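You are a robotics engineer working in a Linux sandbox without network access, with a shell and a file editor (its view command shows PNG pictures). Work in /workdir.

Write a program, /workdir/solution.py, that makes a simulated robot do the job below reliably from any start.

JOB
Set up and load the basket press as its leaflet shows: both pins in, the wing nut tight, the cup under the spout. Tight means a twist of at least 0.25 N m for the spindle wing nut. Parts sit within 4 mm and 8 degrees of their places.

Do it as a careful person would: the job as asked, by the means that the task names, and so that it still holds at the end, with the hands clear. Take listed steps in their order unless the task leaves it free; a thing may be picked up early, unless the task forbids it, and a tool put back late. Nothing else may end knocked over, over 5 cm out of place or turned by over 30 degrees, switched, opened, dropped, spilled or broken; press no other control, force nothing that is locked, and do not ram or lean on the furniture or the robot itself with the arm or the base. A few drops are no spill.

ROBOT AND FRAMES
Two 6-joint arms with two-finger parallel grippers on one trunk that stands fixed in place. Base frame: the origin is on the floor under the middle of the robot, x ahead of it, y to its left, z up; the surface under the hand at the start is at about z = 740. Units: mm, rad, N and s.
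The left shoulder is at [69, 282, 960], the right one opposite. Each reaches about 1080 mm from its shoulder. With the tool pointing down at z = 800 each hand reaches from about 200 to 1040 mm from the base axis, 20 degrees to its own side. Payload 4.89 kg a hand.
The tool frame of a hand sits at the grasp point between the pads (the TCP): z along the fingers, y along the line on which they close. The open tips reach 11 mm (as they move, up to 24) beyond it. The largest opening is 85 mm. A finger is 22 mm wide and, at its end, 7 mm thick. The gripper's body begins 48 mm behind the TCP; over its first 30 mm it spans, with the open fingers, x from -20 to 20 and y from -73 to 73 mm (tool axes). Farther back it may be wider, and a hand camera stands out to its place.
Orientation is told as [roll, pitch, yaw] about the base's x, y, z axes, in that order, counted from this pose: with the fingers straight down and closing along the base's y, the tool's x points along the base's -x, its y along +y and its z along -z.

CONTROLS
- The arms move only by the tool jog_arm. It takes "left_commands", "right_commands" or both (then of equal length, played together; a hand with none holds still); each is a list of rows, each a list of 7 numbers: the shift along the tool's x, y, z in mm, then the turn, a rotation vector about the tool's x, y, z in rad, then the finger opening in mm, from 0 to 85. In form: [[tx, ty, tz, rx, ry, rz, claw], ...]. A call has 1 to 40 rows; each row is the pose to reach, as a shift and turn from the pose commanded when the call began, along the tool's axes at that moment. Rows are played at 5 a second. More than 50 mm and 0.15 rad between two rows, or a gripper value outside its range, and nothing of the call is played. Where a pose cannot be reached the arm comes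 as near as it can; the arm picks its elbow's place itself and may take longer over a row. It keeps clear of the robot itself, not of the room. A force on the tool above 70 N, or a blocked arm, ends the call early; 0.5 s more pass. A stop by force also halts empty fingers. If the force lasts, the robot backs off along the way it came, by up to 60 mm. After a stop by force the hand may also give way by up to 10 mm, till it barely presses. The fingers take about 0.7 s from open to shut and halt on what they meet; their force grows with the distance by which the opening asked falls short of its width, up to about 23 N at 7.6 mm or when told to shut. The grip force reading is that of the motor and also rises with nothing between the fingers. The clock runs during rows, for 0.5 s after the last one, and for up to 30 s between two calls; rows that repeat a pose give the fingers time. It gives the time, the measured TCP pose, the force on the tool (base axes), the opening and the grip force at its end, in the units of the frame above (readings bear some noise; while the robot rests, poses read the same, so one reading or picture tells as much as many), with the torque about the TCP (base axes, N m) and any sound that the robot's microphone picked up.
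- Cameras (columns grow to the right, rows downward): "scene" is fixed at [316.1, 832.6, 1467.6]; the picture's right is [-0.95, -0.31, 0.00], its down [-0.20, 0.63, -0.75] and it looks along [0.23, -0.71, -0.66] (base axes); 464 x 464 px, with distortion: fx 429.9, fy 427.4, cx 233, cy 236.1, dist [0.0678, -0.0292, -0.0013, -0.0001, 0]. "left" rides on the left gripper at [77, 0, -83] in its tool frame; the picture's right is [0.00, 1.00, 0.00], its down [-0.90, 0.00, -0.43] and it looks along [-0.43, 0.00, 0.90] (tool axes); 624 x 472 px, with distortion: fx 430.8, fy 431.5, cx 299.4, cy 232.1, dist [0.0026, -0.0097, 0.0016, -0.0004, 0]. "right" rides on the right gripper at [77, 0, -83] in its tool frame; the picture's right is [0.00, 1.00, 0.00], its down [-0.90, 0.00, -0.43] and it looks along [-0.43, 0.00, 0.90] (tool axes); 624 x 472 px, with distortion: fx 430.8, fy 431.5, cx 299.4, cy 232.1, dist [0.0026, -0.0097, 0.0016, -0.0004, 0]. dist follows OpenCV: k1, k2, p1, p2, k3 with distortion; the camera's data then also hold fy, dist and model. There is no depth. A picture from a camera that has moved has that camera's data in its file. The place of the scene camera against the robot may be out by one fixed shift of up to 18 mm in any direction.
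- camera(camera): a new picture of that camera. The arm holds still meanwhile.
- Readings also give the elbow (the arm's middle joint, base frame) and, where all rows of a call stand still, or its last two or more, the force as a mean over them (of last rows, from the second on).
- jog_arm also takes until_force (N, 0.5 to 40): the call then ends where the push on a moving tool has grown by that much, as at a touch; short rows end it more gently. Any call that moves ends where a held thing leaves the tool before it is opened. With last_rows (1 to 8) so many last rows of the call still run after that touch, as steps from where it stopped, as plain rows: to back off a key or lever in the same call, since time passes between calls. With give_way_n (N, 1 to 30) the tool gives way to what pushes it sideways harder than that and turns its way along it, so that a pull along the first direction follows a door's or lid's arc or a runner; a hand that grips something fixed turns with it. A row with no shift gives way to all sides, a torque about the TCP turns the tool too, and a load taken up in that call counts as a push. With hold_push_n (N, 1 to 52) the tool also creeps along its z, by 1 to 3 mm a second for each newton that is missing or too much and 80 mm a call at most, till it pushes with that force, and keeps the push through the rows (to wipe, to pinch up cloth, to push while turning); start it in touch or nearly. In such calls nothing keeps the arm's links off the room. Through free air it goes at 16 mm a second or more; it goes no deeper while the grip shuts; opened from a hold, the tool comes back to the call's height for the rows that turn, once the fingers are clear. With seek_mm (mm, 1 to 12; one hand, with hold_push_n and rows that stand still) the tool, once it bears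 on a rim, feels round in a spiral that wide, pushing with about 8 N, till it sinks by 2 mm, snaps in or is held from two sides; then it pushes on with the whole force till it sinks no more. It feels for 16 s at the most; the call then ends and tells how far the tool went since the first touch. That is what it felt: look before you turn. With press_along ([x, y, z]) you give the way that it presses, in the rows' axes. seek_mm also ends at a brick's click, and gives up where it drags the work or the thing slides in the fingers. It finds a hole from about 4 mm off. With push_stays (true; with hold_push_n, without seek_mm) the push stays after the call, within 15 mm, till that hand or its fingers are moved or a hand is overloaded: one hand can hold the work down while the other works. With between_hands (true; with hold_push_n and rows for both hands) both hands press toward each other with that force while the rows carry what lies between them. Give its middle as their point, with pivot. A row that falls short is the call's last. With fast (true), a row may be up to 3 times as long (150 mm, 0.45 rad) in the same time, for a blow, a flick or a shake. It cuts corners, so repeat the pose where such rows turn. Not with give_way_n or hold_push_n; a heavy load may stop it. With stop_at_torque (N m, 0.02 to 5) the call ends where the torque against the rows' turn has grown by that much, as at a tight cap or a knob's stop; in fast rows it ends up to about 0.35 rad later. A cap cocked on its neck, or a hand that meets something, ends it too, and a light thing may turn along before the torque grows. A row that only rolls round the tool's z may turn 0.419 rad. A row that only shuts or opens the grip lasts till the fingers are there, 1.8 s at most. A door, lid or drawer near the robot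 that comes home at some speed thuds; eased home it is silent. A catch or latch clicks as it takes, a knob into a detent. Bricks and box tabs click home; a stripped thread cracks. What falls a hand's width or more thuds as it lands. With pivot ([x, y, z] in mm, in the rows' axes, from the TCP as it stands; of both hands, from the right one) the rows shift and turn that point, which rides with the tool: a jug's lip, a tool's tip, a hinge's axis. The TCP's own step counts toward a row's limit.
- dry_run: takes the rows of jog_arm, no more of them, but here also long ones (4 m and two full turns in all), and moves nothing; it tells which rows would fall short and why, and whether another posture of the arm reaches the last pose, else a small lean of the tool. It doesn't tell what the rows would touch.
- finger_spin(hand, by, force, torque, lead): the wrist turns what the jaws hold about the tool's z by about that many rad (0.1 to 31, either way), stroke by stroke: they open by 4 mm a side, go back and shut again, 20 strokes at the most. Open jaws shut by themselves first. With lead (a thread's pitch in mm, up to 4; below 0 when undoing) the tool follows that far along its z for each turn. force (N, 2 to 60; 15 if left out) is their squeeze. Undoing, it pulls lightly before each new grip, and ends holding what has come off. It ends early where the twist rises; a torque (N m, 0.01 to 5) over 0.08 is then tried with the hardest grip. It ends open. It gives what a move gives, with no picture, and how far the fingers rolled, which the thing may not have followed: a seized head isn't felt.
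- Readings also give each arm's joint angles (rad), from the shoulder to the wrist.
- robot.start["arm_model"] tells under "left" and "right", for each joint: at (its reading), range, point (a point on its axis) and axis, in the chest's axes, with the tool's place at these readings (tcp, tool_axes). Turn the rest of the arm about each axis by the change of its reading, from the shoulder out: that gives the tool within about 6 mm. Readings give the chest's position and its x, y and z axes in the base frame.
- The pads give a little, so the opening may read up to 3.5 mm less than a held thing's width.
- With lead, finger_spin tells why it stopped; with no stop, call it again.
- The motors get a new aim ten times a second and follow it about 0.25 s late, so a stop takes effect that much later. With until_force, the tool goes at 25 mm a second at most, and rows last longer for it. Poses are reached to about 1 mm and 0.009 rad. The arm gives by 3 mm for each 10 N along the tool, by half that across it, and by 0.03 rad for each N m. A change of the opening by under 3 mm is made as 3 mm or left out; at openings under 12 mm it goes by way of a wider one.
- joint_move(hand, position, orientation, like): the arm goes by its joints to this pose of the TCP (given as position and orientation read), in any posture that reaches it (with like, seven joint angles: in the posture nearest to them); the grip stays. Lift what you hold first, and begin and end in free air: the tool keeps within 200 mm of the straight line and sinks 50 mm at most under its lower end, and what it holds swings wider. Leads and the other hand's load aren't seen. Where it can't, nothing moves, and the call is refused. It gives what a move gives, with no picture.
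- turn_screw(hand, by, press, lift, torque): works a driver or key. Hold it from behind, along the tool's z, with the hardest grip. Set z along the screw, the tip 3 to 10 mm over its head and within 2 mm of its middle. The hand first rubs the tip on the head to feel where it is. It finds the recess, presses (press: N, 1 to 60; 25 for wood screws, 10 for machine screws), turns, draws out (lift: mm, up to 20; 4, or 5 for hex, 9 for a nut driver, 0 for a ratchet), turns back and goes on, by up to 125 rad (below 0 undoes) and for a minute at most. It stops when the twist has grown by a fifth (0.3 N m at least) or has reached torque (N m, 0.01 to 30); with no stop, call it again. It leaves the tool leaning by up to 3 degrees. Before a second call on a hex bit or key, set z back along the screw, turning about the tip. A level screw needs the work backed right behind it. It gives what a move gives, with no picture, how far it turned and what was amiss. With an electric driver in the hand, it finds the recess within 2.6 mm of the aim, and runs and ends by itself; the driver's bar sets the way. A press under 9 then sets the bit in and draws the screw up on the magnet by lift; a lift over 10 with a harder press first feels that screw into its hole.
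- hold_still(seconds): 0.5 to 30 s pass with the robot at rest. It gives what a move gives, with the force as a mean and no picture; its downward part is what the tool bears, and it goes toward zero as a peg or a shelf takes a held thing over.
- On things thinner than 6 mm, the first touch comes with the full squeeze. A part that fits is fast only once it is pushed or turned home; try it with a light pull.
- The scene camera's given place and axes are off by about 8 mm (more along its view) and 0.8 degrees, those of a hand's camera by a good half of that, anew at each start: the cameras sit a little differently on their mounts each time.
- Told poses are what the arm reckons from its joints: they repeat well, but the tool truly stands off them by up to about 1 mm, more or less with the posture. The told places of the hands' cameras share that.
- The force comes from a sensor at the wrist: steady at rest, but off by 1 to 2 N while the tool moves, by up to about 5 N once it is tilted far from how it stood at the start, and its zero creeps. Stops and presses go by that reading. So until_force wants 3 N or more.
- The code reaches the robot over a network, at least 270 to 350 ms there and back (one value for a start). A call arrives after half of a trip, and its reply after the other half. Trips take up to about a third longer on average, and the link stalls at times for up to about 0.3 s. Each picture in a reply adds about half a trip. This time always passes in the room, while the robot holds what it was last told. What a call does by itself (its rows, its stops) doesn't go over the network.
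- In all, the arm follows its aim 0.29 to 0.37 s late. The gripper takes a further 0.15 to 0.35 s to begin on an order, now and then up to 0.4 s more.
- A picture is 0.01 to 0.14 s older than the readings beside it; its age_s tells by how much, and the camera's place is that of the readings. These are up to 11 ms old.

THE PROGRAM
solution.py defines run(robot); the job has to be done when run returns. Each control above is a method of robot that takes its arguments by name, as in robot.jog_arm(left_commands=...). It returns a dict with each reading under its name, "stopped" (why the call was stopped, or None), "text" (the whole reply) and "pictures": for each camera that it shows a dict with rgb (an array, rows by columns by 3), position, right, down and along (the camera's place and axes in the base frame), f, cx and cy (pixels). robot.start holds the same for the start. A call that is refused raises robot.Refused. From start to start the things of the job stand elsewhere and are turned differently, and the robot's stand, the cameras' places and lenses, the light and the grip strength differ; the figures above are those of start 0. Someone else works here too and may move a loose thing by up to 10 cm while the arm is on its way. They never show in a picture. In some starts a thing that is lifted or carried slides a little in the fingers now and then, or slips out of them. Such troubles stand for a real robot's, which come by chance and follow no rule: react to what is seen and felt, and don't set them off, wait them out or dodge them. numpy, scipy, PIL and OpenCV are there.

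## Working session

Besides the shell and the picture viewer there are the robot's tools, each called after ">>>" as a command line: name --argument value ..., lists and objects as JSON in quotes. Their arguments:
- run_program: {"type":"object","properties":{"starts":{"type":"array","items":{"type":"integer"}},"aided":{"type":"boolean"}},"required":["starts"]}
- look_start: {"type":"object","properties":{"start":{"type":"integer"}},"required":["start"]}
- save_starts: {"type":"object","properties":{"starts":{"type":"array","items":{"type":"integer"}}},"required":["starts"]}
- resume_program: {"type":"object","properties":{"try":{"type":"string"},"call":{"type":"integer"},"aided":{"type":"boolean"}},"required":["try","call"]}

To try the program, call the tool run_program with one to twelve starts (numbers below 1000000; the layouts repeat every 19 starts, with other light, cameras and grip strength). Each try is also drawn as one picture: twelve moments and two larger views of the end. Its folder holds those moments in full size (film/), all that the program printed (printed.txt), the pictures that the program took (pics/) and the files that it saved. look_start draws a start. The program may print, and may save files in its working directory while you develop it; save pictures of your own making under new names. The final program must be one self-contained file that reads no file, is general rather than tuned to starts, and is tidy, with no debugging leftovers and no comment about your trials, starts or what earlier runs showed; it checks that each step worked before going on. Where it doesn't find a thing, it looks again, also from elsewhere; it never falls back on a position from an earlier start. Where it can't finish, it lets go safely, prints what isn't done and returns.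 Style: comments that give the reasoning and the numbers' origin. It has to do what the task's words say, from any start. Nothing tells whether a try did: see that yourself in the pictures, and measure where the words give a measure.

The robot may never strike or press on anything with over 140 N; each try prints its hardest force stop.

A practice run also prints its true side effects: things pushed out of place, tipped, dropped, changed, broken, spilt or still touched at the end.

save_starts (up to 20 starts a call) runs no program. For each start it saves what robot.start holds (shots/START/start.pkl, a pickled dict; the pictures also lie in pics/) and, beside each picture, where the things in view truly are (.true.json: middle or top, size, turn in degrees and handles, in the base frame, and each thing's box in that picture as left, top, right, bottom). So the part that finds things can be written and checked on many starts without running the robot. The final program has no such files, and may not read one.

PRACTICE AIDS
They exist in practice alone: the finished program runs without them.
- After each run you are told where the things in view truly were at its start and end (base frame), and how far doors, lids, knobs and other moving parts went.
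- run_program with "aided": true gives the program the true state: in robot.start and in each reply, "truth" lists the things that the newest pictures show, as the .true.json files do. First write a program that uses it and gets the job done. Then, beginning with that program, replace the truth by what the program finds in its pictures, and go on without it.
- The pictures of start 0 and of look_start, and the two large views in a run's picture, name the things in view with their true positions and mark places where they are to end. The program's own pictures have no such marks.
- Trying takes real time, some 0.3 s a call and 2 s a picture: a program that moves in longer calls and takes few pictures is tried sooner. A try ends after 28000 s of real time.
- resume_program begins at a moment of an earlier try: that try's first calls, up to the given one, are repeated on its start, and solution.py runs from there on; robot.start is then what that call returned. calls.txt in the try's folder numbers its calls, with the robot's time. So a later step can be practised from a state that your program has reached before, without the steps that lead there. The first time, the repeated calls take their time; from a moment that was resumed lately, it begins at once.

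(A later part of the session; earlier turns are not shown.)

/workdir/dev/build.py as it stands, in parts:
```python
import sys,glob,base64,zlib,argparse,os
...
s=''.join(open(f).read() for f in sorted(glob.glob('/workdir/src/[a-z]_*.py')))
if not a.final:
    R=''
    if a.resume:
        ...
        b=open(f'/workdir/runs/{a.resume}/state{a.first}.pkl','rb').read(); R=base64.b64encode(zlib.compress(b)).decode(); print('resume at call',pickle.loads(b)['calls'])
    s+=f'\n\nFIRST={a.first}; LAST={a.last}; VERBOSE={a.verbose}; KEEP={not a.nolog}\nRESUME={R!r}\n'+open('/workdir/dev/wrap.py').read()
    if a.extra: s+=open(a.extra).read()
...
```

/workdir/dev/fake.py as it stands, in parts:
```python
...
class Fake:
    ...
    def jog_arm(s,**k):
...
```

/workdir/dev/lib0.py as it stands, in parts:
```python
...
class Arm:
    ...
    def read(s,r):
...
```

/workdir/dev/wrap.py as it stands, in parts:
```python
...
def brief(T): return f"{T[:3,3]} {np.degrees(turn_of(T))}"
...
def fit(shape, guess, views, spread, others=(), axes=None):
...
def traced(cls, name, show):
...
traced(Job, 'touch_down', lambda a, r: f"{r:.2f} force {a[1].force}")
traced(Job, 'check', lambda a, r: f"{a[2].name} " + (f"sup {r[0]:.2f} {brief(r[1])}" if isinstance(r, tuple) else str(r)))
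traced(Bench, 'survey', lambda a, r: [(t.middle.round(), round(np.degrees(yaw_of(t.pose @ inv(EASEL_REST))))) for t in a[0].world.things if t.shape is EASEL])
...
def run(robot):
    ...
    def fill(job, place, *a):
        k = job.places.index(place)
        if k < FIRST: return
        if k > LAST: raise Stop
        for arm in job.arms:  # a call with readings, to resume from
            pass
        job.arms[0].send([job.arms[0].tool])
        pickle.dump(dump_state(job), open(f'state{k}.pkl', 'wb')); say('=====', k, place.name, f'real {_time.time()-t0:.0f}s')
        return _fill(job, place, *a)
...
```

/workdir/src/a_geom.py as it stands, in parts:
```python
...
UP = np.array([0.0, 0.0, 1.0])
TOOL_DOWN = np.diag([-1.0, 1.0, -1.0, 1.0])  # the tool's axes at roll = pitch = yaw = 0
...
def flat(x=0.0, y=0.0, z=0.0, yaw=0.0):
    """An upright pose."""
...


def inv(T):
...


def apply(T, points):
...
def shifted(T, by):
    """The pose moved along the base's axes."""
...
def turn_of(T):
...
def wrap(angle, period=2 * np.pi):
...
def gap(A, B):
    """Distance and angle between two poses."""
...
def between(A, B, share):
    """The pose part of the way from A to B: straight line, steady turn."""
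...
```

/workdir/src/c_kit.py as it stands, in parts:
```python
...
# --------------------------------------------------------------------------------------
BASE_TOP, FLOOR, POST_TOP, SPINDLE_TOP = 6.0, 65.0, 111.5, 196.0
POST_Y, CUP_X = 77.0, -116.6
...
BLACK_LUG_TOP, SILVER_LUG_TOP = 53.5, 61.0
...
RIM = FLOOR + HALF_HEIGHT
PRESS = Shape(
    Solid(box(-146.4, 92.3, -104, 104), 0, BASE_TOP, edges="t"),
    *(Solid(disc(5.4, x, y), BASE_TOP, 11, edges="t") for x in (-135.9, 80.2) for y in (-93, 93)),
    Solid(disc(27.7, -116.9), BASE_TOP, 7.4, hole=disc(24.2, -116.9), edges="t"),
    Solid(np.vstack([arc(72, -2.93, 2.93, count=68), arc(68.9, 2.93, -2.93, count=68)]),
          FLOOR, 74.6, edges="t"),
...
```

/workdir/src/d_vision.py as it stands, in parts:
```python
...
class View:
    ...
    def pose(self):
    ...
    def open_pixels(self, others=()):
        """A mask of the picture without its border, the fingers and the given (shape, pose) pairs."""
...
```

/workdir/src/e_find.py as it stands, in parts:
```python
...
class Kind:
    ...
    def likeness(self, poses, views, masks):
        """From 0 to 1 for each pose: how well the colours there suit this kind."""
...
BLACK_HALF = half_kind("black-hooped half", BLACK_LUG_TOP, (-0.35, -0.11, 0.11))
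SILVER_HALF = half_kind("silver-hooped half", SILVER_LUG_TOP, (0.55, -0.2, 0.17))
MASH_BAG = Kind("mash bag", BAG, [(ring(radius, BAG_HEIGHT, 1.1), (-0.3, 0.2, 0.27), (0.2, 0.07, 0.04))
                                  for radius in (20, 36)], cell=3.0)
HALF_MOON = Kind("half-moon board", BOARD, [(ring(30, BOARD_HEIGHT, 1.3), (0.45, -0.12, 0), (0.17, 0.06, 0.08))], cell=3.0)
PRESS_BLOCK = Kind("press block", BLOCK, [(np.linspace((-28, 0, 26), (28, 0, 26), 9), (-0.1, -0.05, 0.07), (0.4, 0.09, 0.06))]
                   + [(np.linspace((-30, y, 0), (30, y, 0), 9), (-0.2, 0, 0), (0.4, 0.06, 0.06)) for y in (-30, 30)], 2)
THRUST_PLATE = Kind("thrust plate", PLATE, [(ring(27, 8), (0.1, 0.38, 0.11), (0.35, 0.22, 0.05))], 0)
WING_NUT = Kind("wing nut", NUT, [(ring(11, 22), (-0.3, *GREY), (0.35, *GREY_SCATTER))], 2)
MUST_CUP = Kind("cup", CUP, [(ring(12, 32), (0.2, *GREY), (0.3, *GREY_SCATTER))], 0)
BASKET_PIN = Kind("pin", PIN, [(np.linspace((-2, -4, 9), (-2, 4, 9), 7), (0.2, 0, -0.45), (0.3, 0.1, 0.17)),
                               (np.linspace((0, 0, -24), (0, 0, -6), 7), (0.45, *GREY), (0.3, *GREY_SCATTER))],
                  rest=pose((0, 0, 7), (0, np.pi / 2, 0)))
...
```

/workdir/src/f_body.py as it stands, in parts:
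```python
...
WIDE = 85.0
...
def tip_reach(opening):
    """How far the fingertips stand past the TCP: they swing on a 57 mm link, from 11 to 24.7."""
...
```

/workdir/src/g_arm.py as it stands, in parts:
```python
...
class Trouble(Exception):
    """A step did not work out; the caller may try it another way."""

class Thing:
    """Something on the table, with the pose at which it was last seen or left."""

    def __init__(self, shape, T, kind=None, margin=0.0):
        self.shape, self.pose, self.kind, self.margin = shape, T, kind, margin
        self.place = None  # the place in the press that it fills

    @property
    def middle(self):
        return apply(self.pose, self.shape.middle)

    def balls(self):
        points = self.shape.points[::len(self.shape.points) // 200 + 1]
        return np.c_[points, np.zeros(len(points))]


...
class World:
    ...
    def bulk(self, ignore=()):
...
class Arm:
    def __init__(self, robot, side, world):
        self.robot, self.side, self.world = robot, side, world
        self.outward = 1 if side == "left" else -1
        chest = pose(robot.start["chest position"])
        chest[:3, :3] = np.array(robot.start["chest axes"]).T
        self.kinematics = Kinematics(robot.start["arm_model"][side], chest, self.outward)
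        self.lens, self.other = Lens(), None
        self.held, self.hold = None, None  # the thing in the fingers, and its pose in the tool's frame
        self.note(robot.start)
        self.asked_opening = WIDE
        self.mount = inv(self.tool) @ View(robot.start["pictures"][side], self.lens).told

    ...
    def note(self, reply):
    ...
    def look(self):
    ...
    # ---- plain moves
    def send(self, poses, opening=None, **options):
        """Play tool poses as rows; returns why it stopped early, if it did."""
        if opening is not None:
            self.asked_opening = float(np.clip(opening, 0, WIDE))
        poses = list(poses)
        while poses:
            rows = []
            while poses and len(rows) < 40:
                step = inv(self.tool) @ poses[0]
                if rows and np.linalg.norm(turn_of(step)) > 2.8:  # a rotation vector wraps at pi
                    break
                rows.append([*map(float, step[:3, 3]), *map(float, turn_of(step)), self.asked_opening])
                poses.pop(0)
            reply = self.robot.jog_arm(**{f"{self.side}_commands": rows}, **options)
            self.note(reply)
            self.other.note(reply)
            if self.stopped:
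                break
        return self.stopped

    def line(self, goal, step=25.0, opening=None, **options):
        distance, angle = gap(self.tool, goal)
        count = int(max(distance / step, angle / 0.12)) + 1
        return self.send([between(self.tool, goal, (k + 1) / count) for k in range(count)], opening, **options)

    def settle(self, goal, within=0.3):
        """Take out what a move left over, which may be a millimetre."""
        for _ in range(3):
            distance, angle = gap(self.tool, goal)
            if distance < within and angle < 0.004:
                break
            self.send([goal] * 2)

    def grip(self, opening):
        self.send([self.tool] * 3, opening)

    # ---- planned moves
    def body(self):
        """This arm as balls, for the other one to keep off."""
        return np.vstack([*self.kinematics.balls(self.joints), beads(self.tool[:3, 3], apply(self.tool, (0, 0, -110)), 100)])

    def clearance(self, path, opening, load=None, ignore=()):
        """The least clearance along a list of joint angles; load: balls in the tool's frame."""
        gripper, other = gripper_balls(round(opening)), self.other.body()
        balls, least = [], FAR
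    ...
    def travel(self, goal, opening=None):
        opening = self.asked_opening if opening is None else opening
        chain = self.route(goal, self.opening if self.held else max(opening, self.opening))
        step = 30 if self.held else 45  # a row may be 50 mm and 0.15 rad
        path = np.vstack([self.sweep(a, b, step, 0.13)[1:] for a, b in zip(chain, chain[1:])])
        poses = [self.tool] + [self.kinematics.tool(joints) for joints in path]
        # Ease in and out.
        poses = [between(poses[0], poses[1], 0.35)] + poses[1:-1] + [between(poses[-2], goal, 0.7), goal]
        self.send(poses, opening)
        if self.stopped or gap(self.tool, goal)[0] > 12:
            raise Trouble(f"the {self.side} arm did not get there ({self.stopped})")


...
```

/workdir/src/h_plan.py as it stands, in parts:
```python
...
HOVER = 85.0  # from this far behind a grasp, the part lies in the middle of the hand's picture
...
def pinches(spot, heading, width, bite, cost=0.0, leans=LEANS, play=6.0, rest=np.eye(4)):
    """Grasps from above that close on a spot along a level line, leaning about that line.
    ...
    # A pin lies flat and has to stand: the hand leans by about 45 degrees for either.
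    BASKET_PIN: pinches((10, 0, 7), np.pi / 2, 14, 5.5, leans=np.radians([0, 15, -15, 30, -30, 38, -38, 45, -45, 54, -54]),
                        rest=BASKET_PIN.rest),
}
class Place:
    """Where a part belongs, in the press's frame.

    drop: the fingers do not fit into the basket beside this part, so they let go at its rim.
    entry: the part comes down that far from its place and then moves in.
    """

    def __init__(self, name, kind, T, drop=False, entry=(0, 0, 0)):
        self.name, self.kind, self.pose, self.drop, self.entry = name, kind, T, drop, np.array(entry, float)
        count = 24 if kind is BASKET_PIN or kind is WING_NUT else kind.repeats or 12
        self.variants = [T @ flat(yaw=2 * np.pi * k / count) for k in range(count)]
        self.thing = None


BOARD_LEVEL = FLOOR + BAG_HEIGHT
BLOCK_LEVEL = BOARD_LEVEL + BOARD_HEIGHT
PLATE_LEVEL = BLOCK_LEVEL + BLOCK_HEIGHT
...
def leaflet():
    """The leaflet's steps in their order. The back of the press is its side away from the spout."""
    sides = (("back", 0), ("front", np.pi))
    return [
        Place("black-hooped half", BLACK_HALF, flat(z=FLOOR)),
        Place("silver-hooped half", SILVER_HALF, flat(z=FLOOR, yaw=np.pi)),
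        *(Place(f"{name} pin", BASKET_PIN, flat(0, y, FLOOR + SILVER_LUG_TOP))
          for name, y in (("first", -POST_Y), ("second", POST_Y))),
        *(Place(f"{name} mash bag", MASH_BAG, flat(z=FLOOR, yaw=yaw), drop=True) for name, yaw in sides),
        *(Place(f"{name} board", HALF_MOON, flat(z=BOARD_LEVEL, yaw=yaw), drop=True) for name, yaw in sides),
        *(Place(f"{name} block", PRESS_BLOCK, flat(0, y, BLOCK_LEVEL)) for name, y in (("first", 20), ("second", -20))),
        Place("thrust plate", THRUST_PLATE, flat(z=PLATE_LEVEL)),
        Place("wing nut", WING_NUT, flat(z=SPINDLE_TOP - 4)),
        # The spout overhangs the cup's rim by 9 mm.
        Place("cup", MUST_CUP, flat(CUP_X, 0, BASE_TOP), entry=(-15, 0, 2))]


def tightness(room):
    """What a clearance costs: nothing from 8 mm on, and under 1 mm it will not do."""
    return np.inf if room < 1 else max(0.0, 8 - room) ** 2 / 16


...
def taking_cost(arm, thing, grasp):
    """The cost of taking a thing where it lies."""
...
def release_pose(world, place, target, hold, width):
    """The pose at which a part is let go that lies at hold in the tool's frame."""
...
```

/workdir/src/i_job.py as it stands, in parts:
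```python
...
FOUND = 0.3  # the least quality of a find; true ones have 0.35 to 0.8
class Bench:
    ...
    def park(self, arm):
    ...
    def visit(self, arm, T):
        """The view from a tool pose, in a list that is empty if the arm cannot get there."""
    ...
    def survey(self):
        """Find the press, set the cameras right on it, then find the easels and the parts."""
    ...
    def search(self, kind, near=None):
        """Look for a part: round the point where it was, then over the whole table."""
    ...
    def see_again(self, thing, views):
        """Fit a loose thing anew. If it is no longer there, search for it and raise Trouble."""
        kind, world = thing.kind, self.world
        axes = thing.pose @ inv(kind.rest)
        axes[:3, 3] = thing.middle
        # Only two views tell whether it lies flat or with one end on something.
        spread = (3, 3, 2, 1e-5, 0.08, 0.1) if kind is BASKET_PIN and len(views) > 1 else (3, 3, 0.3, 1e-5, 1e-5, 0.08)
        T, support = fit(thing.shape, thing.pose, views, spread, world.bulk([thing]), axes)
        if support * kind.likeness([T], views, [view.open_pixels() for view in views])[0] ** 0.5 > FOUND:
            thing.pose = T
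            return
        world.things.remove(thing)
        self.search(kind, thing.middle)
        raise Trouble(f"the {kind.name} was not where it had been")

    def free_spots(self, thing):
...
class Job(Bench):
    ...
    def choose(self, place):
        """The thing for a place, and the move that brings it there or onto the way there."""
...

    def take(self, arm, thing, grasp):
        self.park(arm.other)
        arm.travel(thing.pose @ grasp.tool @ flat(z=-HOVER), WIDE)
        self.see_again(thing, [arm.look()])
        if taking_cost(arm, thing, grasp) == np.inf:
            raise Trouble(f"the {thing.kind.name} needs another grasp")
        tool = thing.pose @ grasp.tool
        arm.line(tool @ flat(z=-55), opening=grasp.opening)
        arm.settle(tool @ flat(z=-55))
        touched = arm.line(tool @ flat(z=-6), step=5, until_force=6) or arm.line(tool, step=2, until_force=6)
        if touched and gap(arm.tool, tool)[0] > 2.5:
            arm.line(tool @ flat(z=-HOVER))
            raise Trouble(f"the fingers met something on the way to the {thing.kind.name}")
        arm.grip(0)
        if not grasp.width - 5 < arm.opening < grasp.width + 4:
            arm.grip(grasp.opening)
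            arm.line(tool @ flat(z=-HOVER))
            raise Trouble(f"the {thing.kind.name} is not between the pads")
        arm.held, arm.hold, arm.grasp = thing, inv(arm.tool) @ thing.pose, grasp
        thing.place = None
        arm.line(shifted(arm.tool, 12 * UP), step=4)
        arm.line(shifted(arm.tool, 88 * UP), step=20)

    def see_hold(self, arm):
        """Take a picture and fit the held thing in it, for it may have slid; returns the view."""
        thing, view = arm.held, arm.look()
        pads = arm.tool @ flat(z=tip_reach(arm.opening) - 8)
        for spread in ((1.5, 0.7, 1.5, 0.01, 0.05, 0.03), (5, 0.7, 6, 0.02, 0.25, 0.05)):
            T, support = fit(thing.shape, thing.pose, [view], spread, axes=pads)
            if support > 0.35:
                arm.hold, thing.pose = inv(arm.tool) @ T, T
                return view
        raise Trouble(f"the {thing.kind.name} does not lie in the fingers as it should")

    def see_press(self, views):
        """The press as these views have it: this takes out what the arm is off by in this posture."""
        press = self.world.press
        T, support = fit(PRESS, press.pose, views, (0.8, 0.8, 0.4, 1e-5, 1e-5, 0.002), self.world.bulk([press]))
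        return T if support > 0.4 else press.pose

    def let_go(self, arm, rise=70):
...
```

View /workdir/view/a.png

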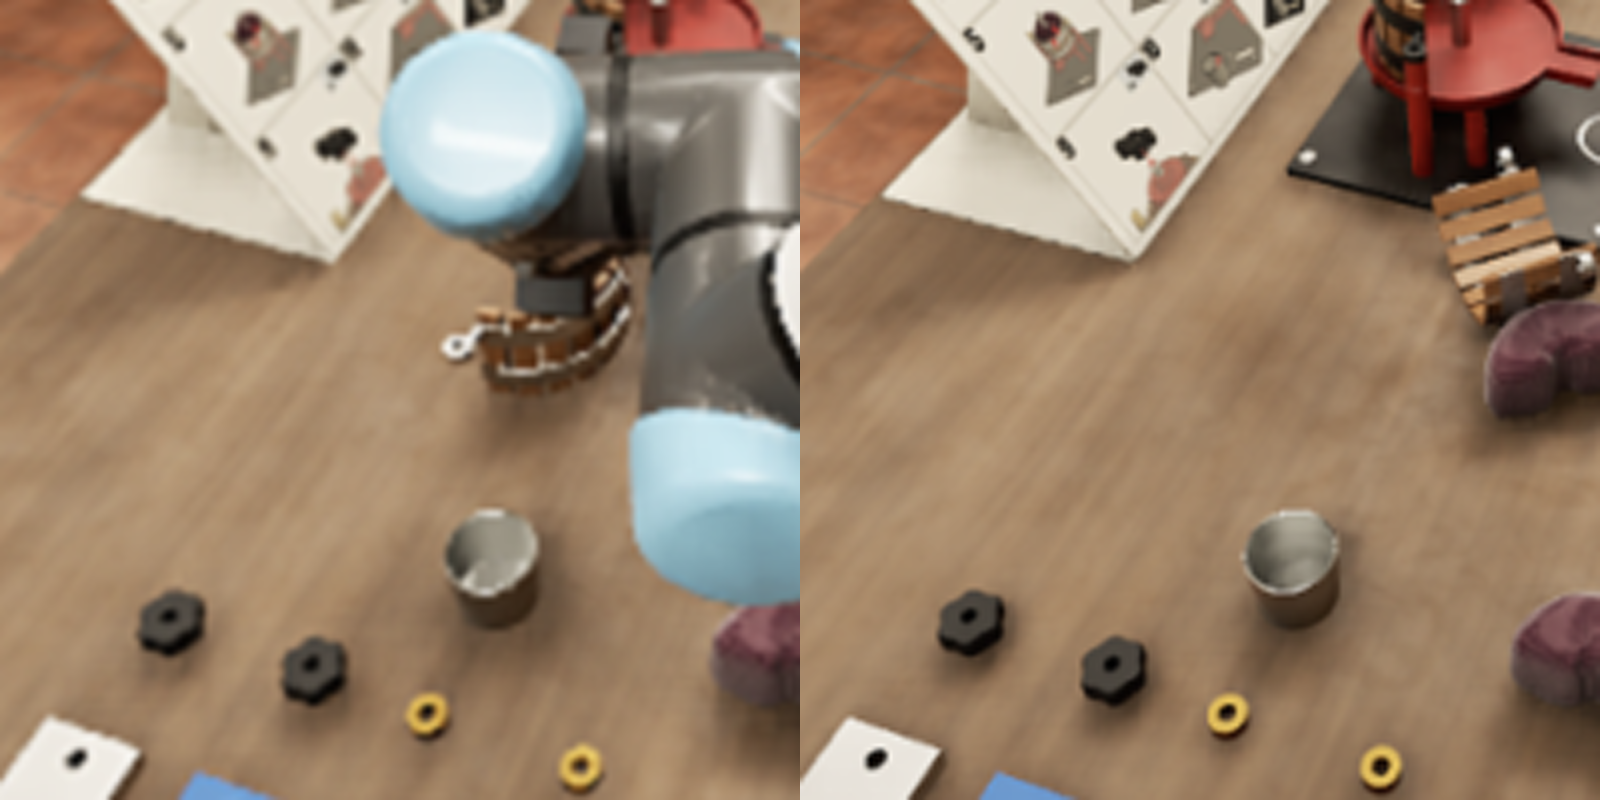

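```bash
cd /workdir; python - <<'E'
exec(open('/workdir/dev/L.py').read())
s,L=pickle.load(open('/workdir/runs/009_start0/log.pkl','rb'))
def tool(r,side): return pose(r[side+'_position'],Rotation.from_euler('xyz',r[side+'_orientation']).as_rotvec())@TOOL_DOWN
C={k:tool(s,k) for k in('left','right')}; prev=dict(C)
for i,(n,k,r) in enumerate(L):
    if n!='jog_arm': continue
    for side in C:
        if side+'_commands' in k:
            row=k[side+'_commands'][-1]; old=C[side]; C[side]=C[side]@pose(row[:3],row[3:6]); M=tool(r,side)
            if side=='left' and i>36: print(i+1,len(k[side+'_commands']),'move',C[side][:3,3]-old[:3,3],'err',M[:3,3]-C[side][:3,3],turn_of(M@inv(C[side]))*1000,bool(r['stopped']))
            if r['stopped']: C[side]=M
E
```

```text
38 19 move [ 200.48 -496.88 -147.95] err [-0.24  0.3  -0.53] [ 3.64  2.49 -1.16] False
40 23 move [ 109.54 -109.33    2.41] err [-0.28 -0.16 -0.74] [ 1.25  1.11 -3.31] False
42 15 move [ 23.77 180.7  -28.94] err [ 0.25 -0.26  0.2 ] [ 0.56 -0.41 -3.84] False
44 24 move [-100.17 -126.84   22.4 ] err [-0.48  0.38 -0.2 ] [-0.58  2.85  2.94] False
45 11 move [-74.12 -49.24 -22.98] err [-0.16  0.01 -0.22] [0.31 1.18 2.17] False
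47 1 move [0. 0. 0.] err [-0.06  0.01 -0.32] [0.31 1.18 2.17] False
48 22 move [319.04 397.59 -71.09] err [ 0.1  -0.18 -0.24] [ 4.57  0.14 -0.63] False
50 2 move [-14.69  10.88 -24.79] err [-0.41 -0.06 -0.04] [ 1.77  1.81 -0.69] False
51 2 move [ 0.52 -0.   -0.14] err [ 0.07  0.34 -0.01] [-1.02  3.47 -0.76] False
52 2 move [-0.48 -0.4  -0.04] err [-0.45  0.24  0.13] [-3.81  5.14 -0.83] False
53 2 move [ 0.52  0.1  -0.14] err [ 0.03  0.55 -0.83] [-3.69 -1.55 -1.19] False
54 10 move [-23.76  16.89 -38.58] err [-0.11  0.16 -0.25] [ 2.75  4.49 -0.78] False
55 4 move [-2.59  2.35 -5.55] err [-0.01  0.01 -0.6 ] [ 4.05 -0.58 -1.11] False
56 3 move [0. 0. 0.] err [-0.01  0.01 -0.5 ] [ 5.36 -1.53 -0.28] False
57 4 move [ 0.02  0.06 12.  ] err [-0.23  0.05 -0.4 ] [ 3.46 -1.38  0.89] False
58 5 move [ 0.12  0.3  88.  ] err [-0.25  0.04 -0.3 ] [ 5.23  1.04 -1.12] False
59 15 move [ -85.94 -353.73  114.7 ] err [-0.42 -0.03 -0.39] [3.95 4.9  4.63] False
61 1 move [-0.44 -0.31 -1.8 ] err [ 0.53  0.18 -0.09] [ 2.62 -0.81 -2.46] False
62 26 move [  -1.05   -0.54 -125.3 ] err [-0.32  0.01 -0.9 ] [-0.02 -2.68 -4.62] False
63 5 move [  0.91   0.5  -14.2 ] err [-0.33  0.11 -0.79] [2.13 3.08 1.33] False
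65 2 move [ 0.11 -1.14  0.03] err [-0.04  0.35 -0.62] [-2.64 -2.94  2.54] False
66 2 move [-0.29 -0.24 -0.18] err [ 0.15  0.69 -0.84] [ 0.11  3.04 -3.79] False
67 2 move [-0.19 -0.34  0.22] err [ 0.04  0.33 -0.77] [ 3.85 -0.01  0.4 ] False
68 2 move [ 0.11  0.34 -5.08] err [ 0.32 -0.01 -0.79] [-3.31  0.88  4.87] False
69 7 move [-0.28  0.39 -6.98] err [ 0.3  -0.4   4.29] [-1.93  4.69  1.36] True
70 3 move [0. 0. 0.] err [0. 0. 0.] [0. 0. 0.] False
71 3 move [ 0. -0. 20.] err [ 0.   0.1 -0.3] [0. 0. 0.] False
72 6 move [ -0.    -0.   128.01] err [-0.7   0.5  -0.11] [-1.89 -0.64 -2.  ] False
73 4 move [-14.63 -51.81 -68.86] err [-0.27  0.01 -0.05] [-2.01 -1.53 -2.28] False
75 26 move [ -6.16 100.29  -1.94] err [-0.7  -0.09 -0.11] [ 1.06 -1.54  2.06] False
76 8 move [-66.77  18.32 -22.4 ] err [-0.04  0.29 -0.01] [ 0.43 -3.38 -1.53] False
78 1 move [0. 0. 0.] err [-0.04  0.29 -0.11] [-0.17 -2.37 -2.15] False
79 7 move [-32.91 181.06 -51.63] err [-0.72  0.73  0.02] [ 0.51 -3.88  1.78] False
81 2 move [  5.26 -16.72 -24.67] err [-0.08  0.25 -0.71] [ 2.82  0.82 -0.57] False
82 2 move [-0.52  0.5   0.74] err [-0.07  0.85 -0.34] [-1.44 -5.97 -2.86] False
83 2 move [-0.02 -0.6  -0.36] err [-0.55  0.45  0.02] [ 0.86 -1.26  3.79] False
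84 2 move [ 0.48  0.4  -0.36] err [-1.03  0.16  0.38] [3.17 3.44 1.43] False
85 10 move [  7.14 -27.88 -39.89] err [-0.07  0.34  0.07] [ 1.9   1.48 -1.81] False
86 3 move [-0.24 -3.49 -4.65] err [-0.33  0.53 -0.08] [ 1.   -2.05 -3.87] False
87 3 move [0. 0. 0.] err [-0.43  0.53 -0.08] [ 0.63 -0.48 -3.05] False
88 4 move [ 0.01  0.01 12.  ] err [-0.63  0.53 -0.18] [ 0.63 -0.48 -5.05] False
89 5 move [ 0.04  0.06 88.  ] err [-0.27  0.47 -0.28] [ 1.55 -4.42 -2.1 ] True
90 15 move [  -3.46 -218.65  113.36] err [ 0.26 -0.25  0.14] [-0.55  4.92  1.71] False
```

```bash
cd /workdir; python - <<'E'
import re
p='src/g_arm.py'; s=open(p).read()
s=s.replace('''        self.held, self.hold = None, None  # the thing in the fingers, and its pose in the tool's frame
        self.note(robot.start)
        self.asked_opening = WIDE
''','''        self.held, self.hold, self.grasp = None, None, None  # hold: its pose in the tool's frame
        self.note(robot.start)
        self.aim, self.asked_opening = self.tool, WIDE  # what was last commanded
''')
a=s.index('    def send(self'); b=s.index('    # ---- planned moves')
s=s[:a]+'''    def send(self, poses, opening=None, **options):
        """Play tool poses as rows; returns why it stopped early, if it did."""
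        if opening is not None:
            self.asked_opening = float(np.clip(opening, 0, WIDE))
        poses = list(poses)
        while poses:
            rows = []
            while poses and len(rows) < 40:
                step = inv(self.aim) @ poses[0]
                if rows and np.linalg.norm(turn_of(step)) > 3.0:  # a rotation vector wraps at pi
                    break
                rows.append([*map(float, step[:3, 3]), *map(float, turn_of(step)), self.asked_opening])
                last = poses.pop(0)
            reply = self.robot.jog_arm(**{f"{self.side}_commands": rows}, **options)
            self.note(reply)
            self.other.note(reply)
            # Rows count from the commanded pose. The reading scatters round it by half a
            # millimetre, so it only corrects a share, unless the robot chose the end itself.
            self.aim = self.tool if self.stopped or "hold_push_n" in options else between(last, self.tool, 0.3)
            if self.held and self.opening < self.grasp.width / 2:
                thing, self.held = self.held, None
                raise Lost(thing, f"the {thing.kind.name} slipped out of the fingers")
            if self.stopped:
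                break
        return self.stopped

    def line(self, goal, step=25.0, opening=None, **options):
        distance, angle = gap(self.aim, goal)
        count = int(max(distance / step, angle / 0.12)) + 1
        return self.send([between(self.aim, goal, (k + 1) / count) for k in range(count)], opening, **options)

    def rise(self, *heights):
        """Go straight up through these heights, one row each."""
        self.send([shifted(self.aim, height * UP) for height in heights])

    def grip(self, opening):
        self.send([self.aim] * 2, opening)

'''+s[b:]
s=s.replace('''class Thing:
''','''class Lost(Trouble):
    """A thing is no longer where it was thought to be."""

    def __init__(self, thing, message):
        super().__init__(message)
        self.thing = thing


class Thing:
''')
s=s.replace("poses = [self.tool] + [self.kinematics.tool(joints) for joints in path]","poses = [self.aim] + [self.kinematics.tool(joints) for joints in path]")
open(p,'w').write(s)

p='src/i_job.py'; s=open(p).read()
s=s.replace('''        """Fit a loose thing anew. If it is no longer there, search for it and raise Trouble."""''','''        """Fit a loose thing anew."""''')
s=s.replace('''        if support * kind.likeness([T], views, [view.open_pixels() for view in views])[0] ** 0.5 > FOUND:
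            thing.pose = T
            return
        world.things.remove(thing)
        self.search(kind, thing.middle)
        raise Trouble(f"the {kind.name} was not where it had been")
''','''        if support * kind.likeness([T], views, [view.open_pixels() for view in views])[0] ** 0.5 < FOUND:
            raise Lost(thing, f"the {kind.name} is not where it had been")
        thing.pose = T
''')
a=s.index('    def take(self, arm')
s=s[:a]+'''    def take(self, arm, thing, grasp):
        self.park(arm.other)
        arm.travel(thing.pose @ grasp.tool @ flat(z=-HOVER), WIDE)
        self.see_again(thing, [arm.look()])
        if taking_cost(arm, thing, grasp) == np.inf:
            raise Trouble(f"the {thing.kind.name} needs another grasp")
        tool = thing.pose @ grasp.tool
        arm.line(tool @ flat(z=-50), step=12, opening=grasp.opening)
        if arm.line(tool, step=5, until_force=6) and gap(arm.tool, tool)[0] > 2.5:
            arm.line(tool @ flat(z=-HOVER))
            raise Trouble(f"the fingers met something on the way to the {thing.kind.name}")
        arm.grip(0)
        if not grasp.width - 5 < arm.opening < grasp.width + 4:
            arm.grip(grasp.opening)
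            arm.line(tool @ flat(z=-HOVER))
            raise Trouble(f"the {thing.kind.name} is not between the pads")
        arm.held, arm.hold, arm.grasp = thing, inv(arm.tool) @ thing.pose, grasp
        thing.place = None
        arm.rise(3, 8, 16, 28, 42, 56, 70, 82, 90)

    def see_hold(self, arm):
        """Take a picture and fit the held thing in it, for it may have slid; returns the view."""
        thing, view = arm.held, arm.look()
        pads = arm.tool @ flat(z=tip_reach(arm.opening) - 8)
        for spread in ((1.5, 0.7, 1.5, 0.01, 0.05, 0.03), (5, 0.7, 6, 0.02, 0.25, 0.05)):
            T, support = fit(thing.shape, thing.pose, [view], spread, axes=pads)
            if support > 0.35:
                arm.hold, thing.pose = inv(arm.tool) @ T, T
                return view
        raise Trouble(f"the {thing.kind.name} does not lie in the fingers as it should")

    def see_press(self, views):
        """The press as these views have it: this takes out what the arm is off by in this posture."""
        press = self.world.press
        T, support = fit(PRESS, press.pose, views, (0.8, 0.8, 0.4, 1e-5, 1e-5, 0.002), self.world.bulk([press]))
        return T if support > 0.4 else press.pose

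    def let_go(self, arm, height=60):
        arm.held = None
        arm.grip(arm.grasp.release)
        arm.rise(4, 10, *np.linspace(20, height, int(height / 25) + 1))

    def touch_down(self, arm, tool, force=4):
        """Lower the held thing till it stands; returns how much higher than planned that was."""
        arm.line(shifted(tool, -4 * UP), step=2, until_force=force)
        return arm.tool[2, 3] - tool[2, 3]

    def lay_down(self, arm, target):
        arm.travel(shifted(target, 100 * UP) @ inv(arm.hold))
        self.see_hold(arm)
        arm.line(shifted(target, 15 * UP) @ inv(arm.hold), step=15)
        self.touch_down(arm, target @ inv(arm.hold))
        self.let_go(arm)

    def set_in(self, arm, place, target):
        """Bring the held thing to its place and let go of it there."""
        world, thing = self.world, arm.held
        variant = inv(world.press.pose) @ target

        def tool_at(press, height, entry=1):
            T = release_pose(world, place, press @ shifted(variant, entry * place.entry), arm.hold, arm.grasp.width)
            return shifted(T, height * UP) @ inv(arm.hold)

        bottom = apply(tool_at(world.press.pose, 0) @ arm.hold, thing.shape.points)[:, 2].min() - world.table
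        above, near = SPINDLE_TOP + 18 - bottom, max(0.0, place.mouth + 6 - bottom)
        arm.travel(tool_at(world.press.pose, above))
        press = self.see_press([self.see_hold(arm)])
        arm.line(tool_at(press, above))
        if arm.line(tool_at(press, near), step=5, until_force=6):
            arm.line(tool_at(press, above))
            raise Trouble(f"the {place.name} met something on its way down")
        press = self.see_press([self.see_hold(arm)])
        arm.line(tool_at(press, near))
        if place.entry.any():
            arm.line(tool_at(press, 2, 0), step=3, until_force=4)
        if place.drop:
            arm.line(tool_at(press, 0), step=3, until_force=4)
        else:
            high = self.touch_down(arm, tool_at(press, 0, 0), 8 if place.kind in (BASKET_PIN, THRUST_PLATE) else 4)
            if high > 3 and place.kind in (BASKET_PIN, THRUST_PLATE):
                arm.send([arm.aim] * 3, hold_push_n=12, seek_mm=3, press_along=list(-arm.aim[2, :3]))
        thing.place, place.thing = place, thing
        if place.kind is WING_NUT:
            return self.screw_on(arm, place)
        tool = arm.aim
        self.let_go(arm, max(60, SPINDLE_TOP + 40 + world.table - arm.tool[2, 3]))
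        thing.pose = world.press.pose @ variant
        self.check(arm, place, self.visit(arm, tool @ flat(z=-HOVER - 20)))

    def check(self, arm, place, views):
        """Look at a part in its place; returns how far it is off, in mm and rad."""
        world, thing = self.world, place.thing
        press = self.see_press(views)
        T, support = fit(thing.shape, thing.pose, views, (2, 2, 1, 0.02, 0.02, 0.06), world.bulk([thing]))
        thing.pose = world.press.pose @ inv(press) @ T
        return support, inv(place.pose) @ inv(press) @ T

    def screw_on(self, arm, place):
        pass

    def fill(self, place):
        for _ in range(8):
            try:
                thing, (arm, grasp, target), direct = self.choose(place)
                self.take(arm, thing, grasp)
                if not direct:
                    self.lay_down(arm, target)
                    continue
                return self.set_in(arm, place, target)
            except Lost as lost:
                print(f"{place.name}: {lost}")
                self.world.things.remove(lost.thing)
                self.search(lost.thing.kind, lost.thing.middle)
            except Trouble as trouble:
                print(f"{place.name}: {trouble}")
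                if any(arm.held for arm in self.arms):
                    raise
        raise Trouble(f"the {place.name} is not in its place")


def run(robot):
    job = Job(robot)
    job.survey()
    for place in job.places:
        job.fill(place)
'''
open(p,'w').write(s)

p='src/h_plan.py'; s=open(p).read()
s=s.replace('''    drop: the fingers do not fit into the basket beside this part, so they let go at its rim.
    entry: the part comes down that far from its place and then moves in.
    """

    def __init__(self, name, kind, T, drop=False, entry=(0, 0, 0)):
        self.name, self.kind, self.pose, self.drop, self.entry = name, kind, T, drop, np.array(entry, float)
''','''    mouth: the height from which on the part has to be well lined up.
    drop: the fingers do not fit into the basket beside this part, so they let go at its rim.
    entry: the part comes down that far from its place and then moves in.
    """

    def __init__(self, name, kind, T, mouth, drop=False, entry=(0, 0, 0)):
        self.name, self.kind, self.pose, self.mouth = name, kind, T, mouth
        self.drop, self.entry = drop, np.array(entry, float)
''')
a=s.index('        Place("black-hooped half"'); b=s.index('def tightness')
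s=s[:a]+'''        Place("black-hooped half", BLACK_HALF, flat(z=FLOOR), FLOOR + 3),
        Place("silver-hooped half", SILVER_HALF, flat(z=FLOOR, yaw=np.pi), FLOOR + 3),
        *(Place(f"{name} pin", BASKET_PIN, flat(0, y, FLOOR + SILVER_LUG_TOP), FLOOR + SILVER_LUG_TOP)
          for name, y in (("first", -POST_Y), ("second", POST_Y))),
        *(Place(f"{name} mash bag", MASH_BAG, flat(z=FLOOR, yaw=yaw), RIM, drop=True) for name, yaw in sides),
        *(Place(f"{name} board", HALF_MOON, flat(z=BOARD_LEVEL, yaw=yaw), RIM, drop=True) for name, yaw in sides),
        *(Place(f"{name} block", PRESS_BLOCK, flat(0, y, BLOCK_LEVEL), RIM) for name, y in (("first", 20), ("second", -20))),
        Place("thrust plate", THRUST_PLATE, flat(z=PLATE_LEVEL), SPINDLE_TOP),
        Place("wing nut", WING_NUT, flat(z=SPINDLE_TOP - 4), SPINDLE_TOP),
        # The spout overhangs the cup's rim by 9 mm.
        Place("cup", MUST_CUP, flat(CUP_X, 0, BASE_TOP), BASE_TOP, entry=(-15, 0, 0))]


'''+s[b:]
s=s.replace('''    BASKET_PIN: pinches((10, 0, 7), np.pi / 2, 14, 5.5, leans=np.radians([0, 15, -15, 30, -30, 38, -38, 45, -45, 54, -54]),
                        rest=BASKET_PIN.rest),''','''    BASKET_PIN: pinches((10, 0, 7), np.pi / 2, 14, 5.5, leans=np.radians([0, 15, -15, 30, -30, 38, -38, 45, -45, 54, -54]),
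                        rest=BASKET_PIN.rest),''')
open(p,'w').write(s)
s=open('src/c_kit.py').read()
s=s.replace("BASE_TOP, FLOOR, POST_TOP, SPINDLE_TOP = 6.0, 65.0,","BASE_TOP, FLOOR, POST_TOP, SPINDLE_TOP = 6.0, 65.5,")
open('src/c_kit.py','w').write(s)
w=open('dev/wrap.py').read()
w=w.replace('''traced(Job, 'check', lambda a, r: f"{a[2].name} " + (f"sup {r[0]:.2f} {brief(r[1])}" if isinstance(r, tuple) else str(r)))''','''def truth_of(thing):
    key = thing.kind.name.split()[-1] if 'hooped' not in thing.kind.name else thing.kind.name.split()[0]
    c = [t for t in TRUTH.get('now', []) if key in t['name'] and ('pin block' not in t['name'])]
    if not c: return ''
    t = min(c, key=lambda t: np.linalg.norm(thing.middle - t['centre'])); return f"TRUE {t['centre']} yaw {t['yaw']} tilt {t['tilt']}"
traced(Job, 'check', lambda a, r: f"{a[2].name} " + (f"sup {r[0]:.2f} {brief(r[1])}" if isinstance(r, tuple) else str(r)) + ' ' + truth_of(a[2].thing))''')
w=w.replace("job.arms[0].send([job.arms[0].tool])","job.arms[0].send([job.arms[0].aim])")
open('dev/wrap.py','w').write(w)
E
python dev/build.py --verbose --last 11; python dev/t9.py 3 4 7
```

```text
3: hal:l1.3/36 hal:l1.3/36 pin:l2.2/45 pin:l2.7/30 bag:l2.2/12 bag:l2.3/12 boa:l1.6/12 boa:l1.6/12 blo:l0.6/12 blo:l0.6/12 pla:l1.1/0 nut:r0.5/12 cup:l0.2/12 26
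4: hal:l1.3/36 hal:l1.3/36 pin:r2.1/15 pin:l2.2/38 bag:l2.2/12 bag:l2.3/12 boa:l1.6/12 boa:l1.6/12 blo:l0.6/12 blo:l0.6/12 pla:l1.1/0 nut:r0.4/0 cup:l0.2/12 31
7: hal:l1.3/36 hal:l1.3/36 pin:l2.2/45 pin:r2.8/30 bag:l2.2/12 bag:l2.3/12 boa:l1.6/12 boa:l1.6/12 blo:r0.6/12 blo:l0.6/12 pla:l1.1/0 nut:r0.4/0 cup:l0.2/12 28
```

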